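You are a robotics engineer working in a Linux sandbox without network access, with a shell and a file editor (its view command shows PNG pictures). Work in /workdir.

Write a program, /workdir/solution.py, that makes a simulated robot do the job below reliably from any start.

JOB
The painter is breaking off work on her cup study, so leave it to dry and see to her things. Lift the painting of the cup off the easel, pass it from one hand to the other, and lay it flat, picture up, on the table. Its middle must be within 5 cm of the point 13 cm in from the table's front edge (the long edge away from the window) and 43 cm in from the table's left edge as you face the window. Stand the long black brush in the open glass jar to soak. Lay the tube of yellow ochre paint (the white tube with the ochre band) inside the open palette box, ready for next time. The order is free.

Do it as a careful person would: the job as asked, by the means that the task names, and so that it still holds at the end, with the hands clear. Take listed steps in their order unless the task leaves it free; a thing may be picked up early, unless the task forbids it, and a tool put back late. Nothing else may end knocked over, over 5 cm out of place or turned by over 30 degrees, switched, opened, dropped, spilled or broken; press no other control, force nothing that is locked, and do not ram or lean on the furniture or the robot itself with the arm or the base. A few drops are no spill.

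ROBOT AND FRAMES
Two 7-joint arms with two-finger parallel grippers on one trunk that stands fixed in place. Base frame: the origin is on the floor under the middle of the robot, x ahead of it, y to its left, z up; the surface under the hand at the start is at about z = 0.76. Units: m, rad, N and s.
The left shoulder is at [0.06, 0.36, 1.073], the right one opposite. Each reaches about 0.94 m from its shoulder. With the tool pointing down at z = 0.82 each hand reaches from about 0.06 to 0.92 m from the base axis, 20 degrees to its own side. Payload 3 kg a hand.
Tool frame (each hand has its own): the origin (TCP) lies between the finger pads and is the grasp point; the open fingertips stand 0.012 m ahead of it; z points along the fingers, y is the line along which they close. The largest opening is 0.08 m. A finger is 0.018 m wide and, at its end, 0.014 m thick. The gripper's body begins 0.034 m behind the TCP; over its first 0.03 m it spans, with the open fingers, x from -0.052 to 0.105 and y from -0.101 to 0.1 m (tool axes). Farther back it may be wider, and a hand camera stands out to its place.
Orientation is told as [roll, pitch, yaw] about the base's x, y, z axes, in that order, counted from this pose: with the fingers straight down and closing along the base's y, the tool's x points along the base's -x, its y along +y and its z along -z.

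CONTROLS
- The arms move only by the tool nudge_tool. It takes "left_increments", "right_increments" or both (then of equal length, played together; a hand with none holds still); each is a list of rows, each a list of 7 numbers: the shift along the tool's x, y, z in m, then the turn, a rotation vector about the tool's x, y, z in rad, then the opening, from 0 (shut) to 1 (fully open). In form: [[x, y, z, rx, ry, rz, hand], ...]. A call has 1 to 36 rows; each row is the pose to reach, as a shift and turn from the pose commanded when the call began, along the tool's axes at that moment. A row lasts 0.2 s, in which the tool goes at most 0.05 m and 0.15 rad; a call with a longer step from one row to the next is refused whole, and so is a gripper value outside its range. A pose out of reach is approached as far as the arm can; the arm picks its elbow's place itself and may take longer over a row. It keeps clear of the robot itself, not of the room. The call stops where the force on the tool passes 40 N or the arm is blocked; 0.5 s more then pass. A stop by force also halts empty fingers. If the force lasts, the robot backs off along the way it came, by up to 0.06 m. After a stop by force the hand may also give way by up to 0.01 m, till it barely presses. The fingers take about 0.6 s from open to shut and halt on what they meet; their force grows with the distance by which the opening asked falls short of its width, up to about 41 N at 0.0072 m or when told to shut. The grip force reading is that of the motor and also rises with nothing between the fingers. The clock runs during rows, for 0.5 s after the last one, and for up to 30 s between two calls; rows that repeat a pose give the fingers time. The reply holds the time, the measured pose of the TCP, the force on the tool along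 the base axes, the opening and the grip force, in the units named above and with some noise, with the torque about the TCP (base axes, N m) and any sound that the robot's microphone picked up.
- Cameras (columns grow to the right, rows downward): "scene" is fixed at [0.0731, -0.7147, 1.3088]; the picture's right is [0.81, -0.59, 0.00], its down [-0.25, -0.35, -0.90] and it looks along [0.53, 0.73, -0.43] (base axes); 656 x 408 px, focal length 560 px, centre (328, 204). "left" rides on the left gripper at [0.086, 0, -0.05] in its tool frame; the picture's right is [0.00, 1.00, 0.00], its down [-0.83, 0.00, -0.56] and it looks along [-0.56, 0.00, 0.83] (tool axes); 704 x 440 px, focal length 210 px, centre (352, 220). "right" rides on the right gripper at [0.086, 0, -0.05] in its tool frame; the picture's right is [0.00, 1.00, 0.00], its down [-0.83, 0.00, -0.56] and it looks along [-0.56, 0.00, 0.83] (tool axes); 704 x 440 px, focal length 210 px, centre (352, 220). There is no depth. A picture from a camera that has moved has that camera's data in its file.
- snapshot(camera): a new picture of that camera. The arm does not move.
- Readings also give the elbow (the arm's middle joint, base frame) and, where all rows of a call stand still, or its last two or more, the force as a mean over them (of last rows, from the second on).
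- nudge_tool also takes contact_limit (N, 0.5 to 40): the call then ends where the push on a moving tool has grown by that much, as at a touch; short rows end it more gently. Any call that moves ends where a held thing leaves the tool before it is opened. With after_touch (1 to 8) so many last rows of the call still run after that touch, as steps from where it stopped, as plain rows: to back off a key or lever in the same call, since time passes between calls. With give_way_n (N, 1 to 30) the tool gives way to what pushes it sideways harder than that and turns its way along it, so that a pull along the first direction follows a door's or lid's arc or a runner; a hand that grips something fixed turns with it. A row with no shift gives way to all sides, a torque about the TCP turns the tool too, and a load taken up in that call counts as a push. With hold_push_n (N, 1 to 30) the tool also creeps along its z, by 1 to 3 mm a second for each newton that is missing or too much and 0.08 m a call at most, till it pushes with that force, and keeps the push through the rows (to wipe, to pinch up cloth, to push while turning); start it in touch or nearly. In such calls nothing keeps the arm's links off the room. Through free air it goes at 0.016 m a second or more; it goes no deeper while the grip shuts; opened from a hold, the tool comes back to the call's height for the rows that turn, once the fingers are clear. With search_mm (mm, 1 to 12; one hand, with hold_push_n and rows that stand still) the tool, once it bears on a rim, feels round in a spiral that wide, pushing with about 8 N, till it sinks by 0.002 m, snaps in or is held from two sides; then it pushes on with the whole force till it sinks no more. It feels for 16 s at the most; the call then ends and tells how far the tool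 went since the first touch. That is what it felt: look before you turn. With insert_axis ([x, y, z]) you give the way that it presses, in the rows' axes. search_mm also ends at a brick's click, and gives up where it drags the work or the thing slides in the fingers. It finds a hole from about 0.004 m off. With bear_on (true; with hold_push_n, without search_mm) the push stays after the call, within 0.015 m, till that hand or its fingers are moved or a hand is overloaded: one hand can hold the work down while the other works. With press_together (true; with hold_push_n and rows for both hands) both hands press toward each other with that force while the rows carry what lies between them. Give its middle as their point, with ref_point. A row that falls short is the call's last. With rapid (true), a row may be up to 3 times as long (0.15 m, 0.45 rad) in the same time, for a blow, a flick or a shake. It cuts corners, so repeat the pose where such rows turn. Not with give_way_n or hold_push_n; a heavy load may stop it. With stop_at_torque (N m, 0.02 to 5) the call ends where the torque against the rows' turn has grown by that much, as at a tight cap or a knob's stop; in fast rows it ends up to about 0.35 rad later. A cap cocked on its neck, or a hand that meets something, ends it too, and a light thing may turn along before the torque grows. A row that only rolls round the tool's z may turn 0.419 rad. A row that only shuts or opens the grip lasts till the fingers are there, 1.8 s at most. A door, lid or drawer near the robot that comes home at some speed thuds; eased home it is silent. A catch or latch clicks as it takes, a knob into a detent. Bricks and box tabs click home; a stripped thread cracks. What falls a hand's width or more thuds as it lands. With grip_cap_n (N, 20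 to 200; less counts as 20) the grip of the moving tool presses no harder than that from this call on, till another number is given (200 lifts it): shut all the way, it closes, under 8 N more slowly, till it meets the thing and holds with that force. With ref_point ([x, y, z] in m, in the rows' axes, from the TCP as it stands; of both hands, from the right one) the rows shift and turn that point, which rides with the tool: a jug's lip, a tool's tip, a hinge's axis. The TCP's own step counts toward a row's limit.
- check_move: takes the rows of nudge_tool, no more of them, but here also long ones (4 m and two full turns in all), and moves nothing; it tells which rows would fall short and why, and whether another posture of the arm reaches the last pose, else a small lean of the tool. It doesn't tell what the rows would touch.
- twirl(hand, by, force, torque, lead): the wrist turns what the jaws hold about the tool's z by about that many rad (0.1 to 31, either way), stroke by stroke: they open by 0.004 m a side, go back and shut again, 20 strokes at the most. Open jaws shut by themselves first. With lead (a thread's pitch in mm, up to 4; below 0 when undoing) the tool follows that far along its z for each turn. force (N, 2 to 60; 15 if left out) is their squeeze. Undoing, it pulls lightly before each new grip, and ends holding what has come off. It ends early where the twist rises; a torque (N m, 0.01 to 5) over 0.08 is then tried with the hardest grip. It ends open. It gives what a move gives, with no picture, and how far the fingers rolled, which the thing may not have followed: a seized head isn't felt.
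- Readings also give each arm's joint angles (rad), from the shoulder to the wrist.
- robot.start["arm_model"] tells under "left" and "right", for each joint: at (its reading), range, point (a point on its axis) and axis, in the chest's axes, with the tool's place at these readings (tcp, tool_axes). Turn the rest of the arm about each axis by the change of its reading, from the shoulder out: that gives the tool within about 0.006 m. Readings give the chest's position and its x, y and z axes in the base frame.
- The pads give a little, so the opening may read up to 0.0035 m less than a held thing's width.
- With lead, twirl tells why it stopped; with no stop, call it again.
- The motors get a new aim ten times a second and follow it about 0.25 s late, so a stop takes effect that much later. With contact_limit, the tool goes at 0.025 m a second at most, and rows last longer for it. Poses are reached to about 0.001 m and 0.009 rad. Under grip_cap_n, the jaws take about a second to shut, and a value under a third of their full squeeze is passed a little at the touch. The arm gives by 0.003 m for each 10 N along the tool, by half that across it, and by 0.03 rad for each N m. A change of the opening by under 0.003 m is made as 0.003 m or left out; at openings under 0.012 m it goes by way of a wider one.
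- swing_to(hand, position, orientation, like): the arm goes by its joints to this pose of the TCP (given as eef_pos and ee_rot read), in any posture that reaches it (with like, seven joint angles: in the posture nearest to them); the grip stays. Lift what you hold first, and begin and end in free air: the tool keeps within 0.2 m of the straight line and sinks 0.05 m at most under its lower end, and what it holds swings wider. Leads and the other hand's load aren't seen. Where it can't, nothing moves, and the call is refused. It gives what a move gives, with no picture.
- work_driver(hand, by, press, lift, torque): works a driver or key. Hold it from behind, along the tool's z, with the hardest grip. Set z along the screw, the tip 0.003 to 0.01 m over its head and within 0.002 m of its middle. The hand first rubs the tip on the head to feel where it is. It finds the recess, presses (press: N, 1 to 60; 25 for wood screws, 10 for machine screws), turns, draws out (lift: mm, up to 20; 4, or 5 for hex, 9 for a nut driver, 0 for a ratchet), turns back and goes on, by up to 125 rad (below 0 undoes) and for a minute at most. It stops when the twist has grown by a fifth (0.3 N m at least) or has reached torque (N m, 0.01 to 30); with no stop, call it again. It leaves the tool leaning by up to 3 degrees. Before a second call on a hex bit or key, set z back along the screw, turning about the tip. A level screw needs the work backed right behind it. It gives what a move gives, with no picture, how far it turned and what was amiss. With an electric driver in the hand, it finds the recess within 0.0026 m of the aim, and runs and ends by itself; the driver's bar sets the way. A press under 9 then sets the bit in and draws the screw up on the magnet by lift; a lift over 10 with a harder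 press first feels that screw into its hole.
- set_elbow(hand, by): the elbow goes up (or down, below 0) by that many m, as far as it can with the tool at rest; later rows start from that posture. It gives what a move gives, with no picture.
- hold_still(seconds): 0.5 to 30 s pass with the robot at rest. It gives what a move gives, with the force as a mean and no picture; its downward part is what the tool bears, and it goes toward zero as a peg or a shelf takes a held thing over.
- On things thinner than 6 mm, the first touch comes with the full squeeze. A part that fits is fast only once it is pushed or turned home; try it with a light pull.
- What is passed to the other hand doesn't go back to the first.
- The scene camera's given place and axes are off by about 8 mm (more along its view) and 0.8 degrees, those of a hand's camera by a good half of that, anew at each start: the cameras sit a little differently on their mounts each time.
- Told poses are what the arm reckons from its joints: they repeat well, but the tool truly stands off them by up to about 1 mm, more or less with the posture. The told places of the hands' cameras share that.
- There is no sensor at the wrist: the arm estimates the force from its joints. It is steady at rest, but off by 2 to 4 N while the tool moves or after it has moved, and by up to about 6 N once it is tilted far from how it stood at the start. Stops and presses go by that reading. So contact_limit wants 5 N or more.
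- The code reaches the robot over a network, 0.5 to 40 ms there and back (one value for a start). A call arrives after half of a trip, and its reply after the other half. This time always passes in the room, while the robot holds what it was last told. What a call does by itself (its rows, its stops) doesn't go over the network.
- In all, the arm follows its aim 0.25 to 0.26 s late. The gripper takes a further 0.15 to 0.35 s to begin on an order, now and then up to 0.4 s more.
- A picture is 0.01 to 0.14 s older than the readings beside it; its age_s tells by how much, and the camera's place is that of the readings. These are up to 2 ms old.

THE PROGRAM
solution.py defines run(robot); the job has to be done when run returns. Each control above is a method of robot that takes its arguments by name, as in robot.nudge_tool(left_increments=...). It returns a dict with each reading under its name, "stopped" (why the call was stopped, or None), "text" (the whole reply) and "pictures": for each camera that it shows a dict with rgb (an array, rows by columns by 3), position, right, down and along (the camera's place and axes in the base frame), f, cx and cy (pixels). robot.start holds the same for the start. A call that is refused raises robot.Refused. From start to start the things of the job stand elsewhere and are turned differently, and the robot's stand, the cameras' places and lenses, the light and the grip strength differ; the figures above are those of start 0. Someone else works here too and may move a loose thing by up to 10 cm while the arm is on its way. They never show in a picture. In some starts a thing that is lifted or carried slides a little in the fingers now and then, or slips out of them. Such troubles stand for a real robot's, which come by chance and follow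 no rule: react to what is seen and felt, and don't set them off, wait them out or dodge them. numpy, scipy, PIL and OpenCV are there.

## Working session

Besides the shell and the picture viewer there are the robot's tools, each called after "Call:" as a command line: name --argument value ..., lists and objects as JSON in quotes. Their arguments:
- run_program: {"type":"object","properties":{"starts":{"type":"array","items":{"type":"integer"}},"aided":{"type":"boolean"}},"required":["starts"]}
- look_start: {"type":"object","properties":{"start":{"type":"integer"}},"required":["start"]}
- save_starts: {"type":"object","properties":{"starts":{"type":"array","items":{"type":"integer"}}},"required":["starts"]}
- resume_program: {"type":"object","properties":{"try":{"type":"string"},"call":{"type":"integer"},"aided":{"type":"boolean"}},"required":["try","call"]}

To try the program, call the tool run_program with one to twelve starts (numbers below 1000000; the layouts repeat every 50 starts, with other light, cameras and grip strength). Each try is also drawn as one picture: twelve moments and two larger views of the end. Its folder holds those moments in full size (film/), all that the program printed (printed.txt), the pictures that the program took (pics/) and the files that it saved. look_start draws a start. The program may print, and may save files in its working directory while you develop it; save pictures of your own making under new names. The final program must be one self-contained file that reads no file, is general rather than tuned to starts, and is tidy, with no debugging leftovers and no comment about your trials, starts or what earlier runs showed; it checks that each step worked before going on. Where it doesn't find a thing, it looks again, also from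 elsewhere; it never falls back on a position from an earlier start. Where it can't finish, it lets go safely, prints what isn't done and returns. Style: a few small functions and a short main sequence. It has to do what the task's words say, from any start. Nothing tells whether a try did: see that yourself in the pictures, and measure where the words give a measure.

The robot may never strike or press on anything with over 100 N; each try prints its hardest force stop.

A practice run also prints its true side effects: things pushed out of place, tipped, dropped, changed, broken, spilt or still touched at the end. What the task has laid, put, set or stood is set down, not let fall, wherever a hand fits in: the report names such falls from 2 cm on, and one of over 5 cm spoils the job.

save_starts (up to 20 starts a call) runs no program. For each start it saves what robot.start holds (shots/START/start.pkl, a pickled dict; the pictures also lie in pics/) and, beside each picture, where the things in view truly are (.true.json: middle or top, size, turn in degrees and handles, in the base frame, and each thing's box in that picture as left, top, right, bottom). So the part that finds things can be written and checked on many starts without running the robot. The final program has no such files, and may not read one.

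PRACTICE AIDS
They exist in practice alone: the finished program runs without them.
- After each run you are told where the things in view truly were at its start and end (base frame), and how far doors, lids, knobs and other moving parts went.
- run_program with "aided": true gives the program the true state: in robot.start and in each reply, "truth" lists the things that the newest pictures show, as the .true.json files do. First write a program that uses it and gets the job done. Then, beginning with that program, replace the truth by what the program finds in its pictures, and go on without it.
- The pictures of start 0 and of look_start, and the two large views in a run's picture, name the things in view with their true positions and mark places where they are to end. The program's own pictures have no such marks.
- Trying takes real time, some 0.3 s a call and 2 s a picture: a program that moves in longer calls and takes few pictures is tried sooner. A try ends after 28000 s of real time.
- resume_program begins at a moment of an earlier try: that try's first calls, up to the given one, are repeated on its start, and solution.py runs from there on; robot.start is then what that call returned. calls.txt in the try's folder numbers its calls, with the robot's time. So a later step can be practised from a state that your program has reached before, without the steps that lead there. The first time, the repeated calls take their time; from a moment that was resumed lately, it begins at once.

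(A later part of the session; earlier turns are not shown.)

Call:
run_program --starts '[3132,3183,3234,3285]'

```text
start 3132: the program ran to its end; ended at 356 s after 244 calls; force stops 0; side effects: canvas was dropped, not set down; cup painting was let fall 14 cm into its place; picture: runs/029_start3132/film.png
truly, at the start (base frame, m): cup painting middle [0.768, 0.072, 0.86], turned -74.0 degrees; table front edge top [0.38, -0.2, 0.76], turned -90.0 degrees; long black flat brush middle [0.349, -0.326, 0.764], turned -120.0 degrees; wash jar top [0.614, 0.273, 0.764], turned 165.0 degrees; tube of yellow ochre paint middle [0.85, -0.327, 0.767], turned -90.0 degrees; palette top [0.633, -0.321, 0.764], turned -87.0 degrees; brush wash jar middle [0.614, 0.273, 0.806], turned 165.0 degrees; eraser middle [0.535, 0.25, 0.766], turned -80.0 degrees; black paint rag middle [0.642, 0.057, 0.766], its own corners [[0.547, 0.184, 0.761], [0.58, -0.051, 0.762], [0.745, -0.055, 0.761], [0.705, 0.145, 0.77]], 71% lying open; table easel middle [0.774, 0.075, 0.842], turned -74.0 degrees; palette box middle [0.633, -0.321, 0.777], turned -87.0 degrees; blob of yellow ochre paint middle [0.699, -0.379, 0.773], slid to -0.0 (shut 0.0, open 0.002); blob of yellow paint middle [0.709, -0.439, 0.773], slid to -0.0 (shut 0.0, open 0.002); blob of crimson paint middle [0.703, -0.288, 0.772], slid to -0.0 (shut 0.0, open 0.002); remote number seven key middle [0.57, -0.058, 0.78], slid to -0.0 (shut 0.0, open 0.001); remote number four key middle [0.585, -0.058, 0.78], slid to -0.0 (shut 0.0, open 0.001)
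truly, at the end (base frame, m): cup painting middle [0.45, 0.024, 0.763], turned -118.0 degrees; table front edge top [0.38, -0.2, 0.76], turned -90.0 degrees; long black flat brush middle [0.641, 0.238, 0.897], turned 124.0 degrees; wash jar top [0.614, 0.273, 0.764], turned 165.0 degrees; tube of yellow ochre paint middle [0.602, -0.345, 0.777], turned -91.0 degrees; palette top [0.633, -0.321, 0.764], turned -87.0 degrees; varnish spray button middle [0.535, 0.585, 0.917], slid to -0.0 (shut 0.0, open 0.003); can of picture varnish middle [0.535, 0.585, 0.834], turned -90.0 degrees; brush wash jar middle [0.614, 0.273, 0.806], turned 165.0 degrees; eraser middle [0.535, 0.25, 0.766], turned -80.0 degrees; work lamp head middle [0.746, -0.653, 1.246], turned to -35.0 degrees (shut -35.0, open 0.0); blank canvas panel middle [0.675, 0.44, 0.762], turned -88.0 degrees; cap of the yellow ochre paint tube middle [0.6, -0.396, 0.783], turned -91.0 degrees
truly, parts that move: blob of yellow ochre paint slides from 0 (shut) to 2 (open) mm: -0 at the start, -0 to -0 on the way, -0 at the end; blob of yellow paint slides from 0 (shut) to 2 (open) mm: -0 at the start, -0 to -0 on the way, -0 at the end; blob of crimson paint slides from 0 (shut) to 2 (open) mm: -0 at the start, -0 to -0 on the way, -0 at the end; remote number seven key slides from 0 (shut) to 1 (open) mm: -0 at the start, -0 to -0 on the way, -0 at the end; remote number four key slides from 0 (shut) to 1 (open) mm: -0 at the start, -0 to -0 on the way, -0 at the end; blob of white paint slides from 0 (shut) to 2 (open) mm: -0 at the start, -0 to -0 on the way, -0 at the end; blob of orange paint slides from 0 (shut) to 2 (open) mm: -0 at the start, -0 to -0 on the way, -0 at the end; varnish spray button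 slides from 0 (shut) to 3 (open) mm: -0 at the start, -0 to -0 on the way, -0 at the end
T dry_painting it slipped from the left hand
T dry_painting it slipped from the left hand
T dry_painting the painting was not found on the easel
Not done: laying the painting on the table (the painting was not found on the easel)

start 3183: the program ran to its end; ended at 381 s after 261 calls; force stops 0; side effects: none; picture: runs/029_start3183/film.png
truly, at the start (base frame, m): cup painting middle [0.768, 0.122, 0.86], turned -74.0 degrees; table front edge top [0.38, -0.15, 0.76], turned -90.0 degrees; long black flat brush middle [0.387, -0.346, 0.764], turned 94.0 degrees; wash jar top [0.609, 0.297, 0.764], turned -80.0 degrees; tube of yellow ochre paint middle [0.85, -0.277, 0.767], turned -90.0 degrees; palette top [0.645, -0.213, 0.764], turned -91.0 degrees; brush wash jar middle [0.609, 0.297, 0.806], turned -80.0 degrees; eraser middle [0.535, 0.3, 0.766], turned -80.0 degrees; table easel middle [0.774, 0.125, 0.842], turned -74.0 degrees; black paint rag middle [0.642, 0.107, 0.766], its own corners [[0.547, 0.234, 0.761], [0.58, -0.001, 0.762], [0.745, -0.005, 0.761], [0.705, 0.195, 0.77]], 71% lying open; blob of yellow ochre paint middle [0.706, -0.275, 0.773], slid to -0.0 (shut 0.0, open 0.002); palette box middle [0.645, -0.213, 0.777], turned -91.0 degrees; blob of yellow paint middle [0.713, -0.336, 0.773], slid to -0.0 (shut 0.0, open 0.002); blob of crimson paint middle [0.717, -0.184, 0.772], slid to -0.0 (shut 0.0, open 0.002); blob of white paint middle [0.735, -0.192, 0.775], slid to -0.0 (shut 0.0, open 0.002); blob of orange paint middle [0.726, -0.157, 0.776], slid to -0.0 (shut 0.0, open 0.002)
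truly, at the end (base frame, m): cup painting middle [0.386, 0.255, 0.762], turned -90.0 degrees; table front edge top [0.38, -0.15, 0.76], turned -90.0 degrees; long black flat brush middle [0.635, 0.26, 0.901], turned 123.0 degrees; wash jar top [0.609, 0.297, 0.764], turned -80.0 degrees; tube of yellow ochre paint middle [0.612, -0.236, 0.777], turned -91.0 degrees; palette top [0.645, -0.213, 0.764], turned -91.0 degrees; varnish spray button middle [0.535, 0.635, 0.917], slid to -0.0 (shut 0.0, open 0.003); can of picture varnish middle [0.535, 0.635, 0.834], turned -90.0 degrees; eraser middle [0.535, 0.3, 0.766], turned -80.0 degrees; brush wash jar middle [0.609, 0.297, 0.806], turned -80.0 degrees; work lamp head middle [0.746, -0.603, 1.246], turned to -35.0 degrees (shut -35.0, open 0.0); blank canvas panel middle [0.675, 0.49, 0.762], turned -88.0 degrees; tube box lid middle [0.634, -0.8, 0.805], turned to -0.0 degrees (shut 0.0, open 105.0)
truly, parts that move: blob of yellow ochre paint slides from 0 (shut) to 2 (open) mm: -0 at the start, -0 to -0 on the way, -0 at the end; blob of yellow paint slides from 0 (shut) to 2 (open) mm: -0 at the start, -0 to -0 on the way, -0 at the end; blob of crimson paint slides from 0 (shut) to 2 (open) mm: -0 at the start, -0 to -0 on the way, -0 at the end; blob of white paint slides from 0 (shut) to 2 (open) mm: -0 at the start, -0 to -0 on the way, -0 at the end; blob of orange paint slides from 0 (shut) to 2 (open) mm: -0 at the start, -0 to -0 on the way, -0 at the end; varnish spray button slides from 0 (shut) to 3 (open) mm: -0 at the start, -0 to -0 on the way, -0 at the end; blob of violet paint slides from 0 (shut) to 2 (open) mm: -0 at the start, -0 to -0 on the way, -0 at the end; blob of brown paint slides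 from 0 (shut) to 2 (open) mm: -0 at the start, -0 to -0 on the way, -0 at the end

start 3234: the program ran to its end; ended at 365 s after 258 calls; force stops 0; side effects: none; picture: runs/029_start3234/film.png
truly, at the start (base frame, m): cup painting middle [0.768, 0.122, 0.86], turned -74.0 degrees; table front edge top [0.38, -0.15, 0.76], turned -90.0 degrees; long black flat brush middle [0.384, -0.167, 0.764], turned -89.0 degrees; wash jar top [0.63, 0.33, 0.764], turned -90.0 degrees; tube of yellow ochre paint middle [0.85, -0.277, 0.767], turned -90.0 degrees; palette top [0.662, -0.255, 0.764], turned -82.0 degrees; table easel middle [0.774, 0.125, 0.842], turned -74.0 degrees; palette box middle [0.662, -0.255, 0.777], turned -82.0 degrees; blob of yellow ochre paint middle [0.732, -0.308, 0.773], slid to -0.0 (shut 0.0, open 0.002); red round brush middle [0.673, -0.454, 0.763], turned -2.0 degrees; black paint rag middle [0.642, 0.107, 0.766], its own corners [[0.547, 0.234, 0.761], [0.58, -0.001, 0.762], [0.745, -0.005, 0.761], [0.705, 0.195, 0.77]], 71% lying open; blob of yellow paint middle [0.748, -0.366, 0.773], slid to -0.0 (shut 0.0, open 0.002); brush wash jar middle [0.63, 0.33, 0.806], turned -90.0 degrees; wide green brush middle [0.661, -0.494, 0.767], turned -3.0 degrees; blob of crimson paint middle [0.729, -0.216, 0.772], slid to -0.0 (shut 0.0, open 0.002); blob of white paint middle [0.748, -0.22, 0.775], slid to -0.0 (shut 0.0, open 0.002)
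truly, at the end (base frame, m): cup painting middle [0.383, 0.336, 0.762], turned -89.0 degrees; table front edge top [0.38, -0.15, 0.76], turned -90.0 degrees; long black flat brush middle [0.655, 0.294, 0.897], turned 125.0 degrees; wash jar top [0.63, 0.33, 0.764], turned -90.0 degrees; tube of yellow ochre paint middle [0.632, -0.285, 0.777], turned -90.0 degrees; palette top [0.662, -0.255, 0.764], turned -82.0 degrees; eraser middle [0.535, 0.3, 0.766], turned -80.0 degrees; brush wash jar middle [0.63, 0.33, 0.806], turned -90.0 degrees; work lamp head middle [0.746, -0.603, 1.246], turned to -35.0 degrees (shut -35.0, open 0.0); blank canvas panel middle [0.675, 0.49, 0.762], turned -88.0 degrees
truly, parts that move: blob of yellow ochre paint slides from 0 (shut) to 2 (open) mm: -0 at the start, -0 to -0 on the way, -0 at the end; blob of yellow paint slides from 0 (shut) to 2 (open) mm: -0 at the start, -0 to -0 on the way, -0 at the end; blob of crimson paint slides from 0 (shut) to 2 (open) mm: -0 at the start, -0 to -0 on the way, -0 at the end; blob of white paint slides from 0 (shut) to 2 (open) mm: -0 at the start, -0 to -0 on the way, -0 at the end; blob of orange paint slides from 0 (shut) to 2 (open) mm: -0 at the start, -0 to -0 on the way, -0 at the end; blob of brown paint slides from 0 (shut) to 2 (open) mm: -0 at the start, -0 to -0 on the way, -0 at the end; work lamp head turns from -35 (shut) to 0 (open) degrees: -35 at the start, -35 to -35 on the way, -35 at the end; varnish spray button slides from 0 (shut) to 3 (open) mm: -0 at the start, -0 to -0 on the way, -0 at the end
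T dry_painting the right hand missed its grip
T dry_painting the painting was not found on the easel
T dry_painting the painting was not found on the easel
Not done: laying the painting on the table (the painting was not found on the easel)

start 3285: the program ran to its end; ended at 342 s after 249 calls; force stops 0; side effects: canvas was dropped, not set down; cup painting was let fall 14 cm into its place; picture: runs/029_start3285/film.png
truly, at the start (base frame, m): cup painting middle [0.768, 0.173, 0.86], turned -74.0 degrees; table front edge top [0.38, -0.1, 0.76], turned -90.0 degrees; long black flat brush middle [0.436, -0.177, 0.764], turned 102.0 degrees; wash jar top [0.63, 0.38, 0.764], turned -90.0 degrees; tube of yellow ochre paint middle [0.85, -0.227, 0.767], turned -90.0 degrees; palette top [0.645, -0.163, 0.764], turned -91.0 degrees; blob of yellow ochre paint middle [0.706, -0.225, 0.773], slid to -0.0 (shut 0.0, open 0.002); blob of yellow paint middle [0.713, -0.285, 0.773], slid to -0.0 (shut 0.0, open 0.002); palette box middle [0.645, -0.163, 0.777], turned -91.0 degrees; blob of crimson paint middle [0.717, -0.134, 0.772], slid to -0.0 (shut 0.0, open 0.002); blob of white paint middle [0.735, -0.141, 0.775], slid to -0.0 (shut 0.0, open 0.002); red round brush middle [0.673, -0.404, 0.763], turned -1.0 degrees; blob of orange paint middle [0.726, -0.107, 0.776], slid to -0.0 (shut 0.0, open 0.002); remote number seven key middle [0.57, 0.042, 0.78], slid to -0.0 (shut 0.0, open 0.001); remote number zero key middle [0.555, 0.029, 0.78], slid to -0.0 (shut 0.0, open 0.001); remote number four key middle [0.585, 0.042, 0.78], slid to -0.0 (shut 0.0, open 0.001)
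truly, at the end (base frame, m): cup painting middle [0.638, 0.181, 0.772], turned -71.0 degrees; table front edge top [0.38, -0.1, 0.76], turned -90.0 degrees; long black flat brush middle [0.661, 0.349, 0.897], turned 134.0 degrees; wash jar top [0.63, 0.38, 0.764], turned -90.0 degrees; tube of yellow ochre paint middle [0.612, -0.189, 0.777], turned -90.0 degrees; palette top [0.645, -0.163, 0.764], turned -91.0 degrees; eraser middle [0.535, 0.35, 0.766], turned -80.0 degrees; brush wash jar middle [0.63, 0.38, 0.806], turned -90.0 degrees; can of picture varnish middle [0.535, 0.685, 0.834], turned -90.0 degrees; work lamp head middle [0.746, -0.553, 1.246], turned to -35.0 degrees (shut -35.0, open 0.0); tube box lid middle [0.635, -0.75, 0.805], turned to -0.0 degrees (shut 0.0, open 105.0); blank canvas panel middle [0.675, 0.54, 0.762], turned -88.0 degrees
truly, parts that move: blob of yellow ochre paint slides from 0 (shut) to 2 (open) mm: -0 at the start, -0 to -0 on the way, -0 at the end; blob of yellow paint slides from 0 (shut) to 2 (open) mm: -0 at the start, -0 to -0 on the way, -0 at the end; blob of crimson paint slides from 0 (shut) to 2 (open) mm: -0 at the start, -0 to -0 on the way, -0 at the end; blob of white paint slides from 0 (shut) to 2 (open) mm: -0 at the start, -0 to -0 on the way, -0 at the end; blob of orange paint slides from 0 (shut) to 2 (open) mm: -0 at the start, -0 to -0 on the way, -0 at the end; remote number seven key slides from 0 (shut) to 1 (open) mm: -0 at the start, -0 to -0 on the way, -0 at the end; remote number zero key slides from 0 (shut) to 1 (open) mm: -0 at the start, -0 to -0 on the way, -0 at the end; remote number four key slides from 0 (shut) to 1 (open) mm: -0 at the start, -0 to -0 on the way, -0 at the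 end
T dry_painting it slipped from the left hand
T dry_painting it slipped from the left hand
T dry_painting the left hand met something
Not done: laying the painting on the table (the left hand met something)
```

```bash
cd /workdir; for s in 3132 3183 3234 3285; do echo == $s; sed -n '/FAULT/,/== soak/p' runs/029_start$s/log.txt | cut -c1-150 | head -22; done
```

```text
== 3132
  95.2 FAULT lift_painting 2 [0.778 0.189 0.967]
  95.2 TROUBLE it slipped from the left hand
 112.2 == dry_painting
 120.4 find PAINTING lift_painting:480 [14, 15] 0.90 ok [0.706 0.079 0.822] [ 42.3  -0.1 -77.9] off 0.118
 126.5 find PAINTING lift_painting:484 [16] 0.93 ok [0.706 0.08  0.821] [ 43.8   0.3 -78.8] off 0.004
 138.2   feel l lift_painting:488 False [0.725 0.251 0.872] o 0.044 q [-0.12  0.87 -0.03  1.62  1.54  1.54  1.46]
 139.2 find PAINTING lift_painting:489 [17] 0.93 ok [0.706 0.081 0.822] [ 41.5  -1.7 -79.5] off 0.007
 140.9   feel l lift_painting:491 False [0.731 0.234 0.866] o 0.044 q [-0.12  0.92 -0.    1.58  1.56  1.55  1.49]
 143.2   feel l lift_painting:492 False [0.735 0.195 0.865] o 0.044 q [-0.06  0.92  0.    1.57  1.61  1.5   1.49]
 144.8   grasp l lift_painting:493 None [0.736 0.194 0.865] o 0.0038 q [-0.06  0.92  0.    1.57  1.6   1.51  1.5 ]
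 151.8 FAULT pass_painting 1 [0.606 0.2   0.96 ]
 151.8 TROUBLE it slipped from the left hand
 168.1 == dry_painting
 175.7 find PAINTING lift_painting:480 [18, 19] 0.63 NO [0.869 0.109 0.719] [ 73.2  11.4 -67.4] off 0.213
 181.5 find PAINTING lift_painting:480 [19, 20] 0.65 NO [0.872 0.12  0.713] [ 70.7  -8.  -86.7] off 0.205
 187.5 find PAINTING lift_painting:480 [20, 21] 0.66 NO [0.82  0.137 0.742] [ 48.4 -26.1 -88.3] off 0.173
 187.5 TROUBLE the painting was not found on the easel
 196.2 == soak_brush
== 3183
 133.6 FAULT lay_painting 2 [0.381 0.254 0.98 ]
 137.0 no slip noticed
 139.5   feel r lay_painting:532 False [0.382 0.255 0.95 ] o 0.0042 q [0.84 0.44 0.27 1.98 0.45 0.28 0.66]
 140.5 find PAINTING lay_painting:534 [16] 0.76 ok [0.378 0.319 0.843] [ -5.  -59.  -84.4] off 0.034
 145.6   grasp r lay_painting:537 None [0.382 0.259 0.942] o 0.004 q [0.79 0.48 0.31 1.93 0.49 0.36 0.6 ]
 160.9 find PAINTING dry_painting:553 [17] 0.89 ok [0.386 0.253 0.762] [  0.    0.  -89.8] off 0.009
 174.0 == soak_brush
== 3234
 136.5 FAULT lay_painting 2 [0.381 0.257 0.982]
 140.1 no slip noticed
 142.8   feel r lay_painting:532 False [0.379 0.257 0.947] o 0.0044 q [0.85 0.45 0.26 1.97 0.45 0.29 0.66]
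 143.8 find PAINTING lay_painting:534 [16] 0.74 ok [0.379 0.317 0.844] [-11.7 -58.8 -76.3] off 0.035
 151.0 TROUBLE the right hand missed its grip
 163.3 == dry_painting
 170.5 find PAINTING lift_painting:480 [17, 18] 0.63 NO [0.803 0.077 0.81 ] [ 58.3   7.9 -63.6] off 0.109
 175.5 find PAINTING lift_painting:480 [18, 19] 0.65 NO [0.81  0.077 0.804] [ 59.3   4.  -67.1] off 0.110
 181.6 find PAINTING lift_painting:480 [19, 20] 0.64 NO [0.806 0.204 0.716] [ 58.7 -26.2 -88.6] off 0.215
 181.6 TROUBLE the painting was not found on the easel
 189.2 == dry_painting
 196.4 find PAINTING lift_painting:480 [21, 22] 0.62 NO [0.799 0.078 0.813] [ 61.7   6.  -63.3] off 0.106
 201.9 find PAINTING lift_painting:480 [22, 23] 0.67 NO [0.806 0.076 0.809] [ 58.2   5.8 -64.6] off 0.109
 207.7 find PAINTING lift_painting:480 [23, 24] 0.64 NO [0.814 0.166 0.718] [ 51.7 -23.8 -96. ] off 0.199
 207.7 TROUBLE the painting was not found on the easel
 215.0 == soak_brush
== 3285
  87.7 FAULT lift_painting 2 [0.783 0.288 0.952]
  87.7 TROUBLE it slipped from the left hand
 104.4 == dry_painting
 111.7 find PAINTING lift_painting:480 [14, 15] 0.91 ok [0.732 0.178 0.829] [ 46.8   0.7 -75. ] off 0.104
 117.3 find PAINTING lift_painting:484 [16] 0.95 ok [0.731 0.179 0.829] [ 47.3   0.4 -76.1] off 0.004
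 128.6   feel l lift_painting:488 False [0.741 0.35  0.883] o 0.0441 q [-0.21  0.92 -0.11  1.51  1.51  1.64  1.45]
 129.7 find PAINTING lift_painting:489 [17] 0.94 ok [0.732 0.179 0.829] [ 47.3   0.4 -76. ] off 0.001
 131.3   feel l lift_painting:491 False [0.743 0.33  0.883] o 0.0441 q [-0.19  0.91 -0.09  1.53  1.52  1.61  1.44]
 133.4   feel l lift_painting:492 False [0.751 0.291 0.88 ] o 0.0441 q [-0.15  0.91 -0.06  1.54  1.55  1.55  1.44]
 135.1   grasp l lift_painting:493 None [0.75  0.291 0.88 ] o 0.0038 q [-0.15  0.91 -0.06  1.54  1.55  1.55  1.44]
 141.8 FAULT pass_painting 1 [0.67  0.269 0.966]
 141.8 TROUBLE it slipped from the left hand
 157.4 == dry_painting
 164.5 find PAINTING lift_painting:480 [18, 19] 0.74 ok [0.577 0.148 0.878] [ 69.4 -17.2 -79.6] off 0.247
 169.3 find PAINTING lift_painting:484 [20] 0.77 ok [0.59  0.152 0.857] [ 65.  -10.6 -74.9] off 0.040
 179.5   STOP left lift_painting:488 stopped in row 5 (left hand): the force on the tool changed by as much [0.574 0.328 0.916] o 0.0439
 179.5   feel l lift_painting:488 True [0.574 0.328 0.916] o 0.0439 q [-0.09  0.58 -0.29  2.18  1.57  1.86  0.83]
 179.5 TROUBLE the left hand met something
 192.4 == soak_brush
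```

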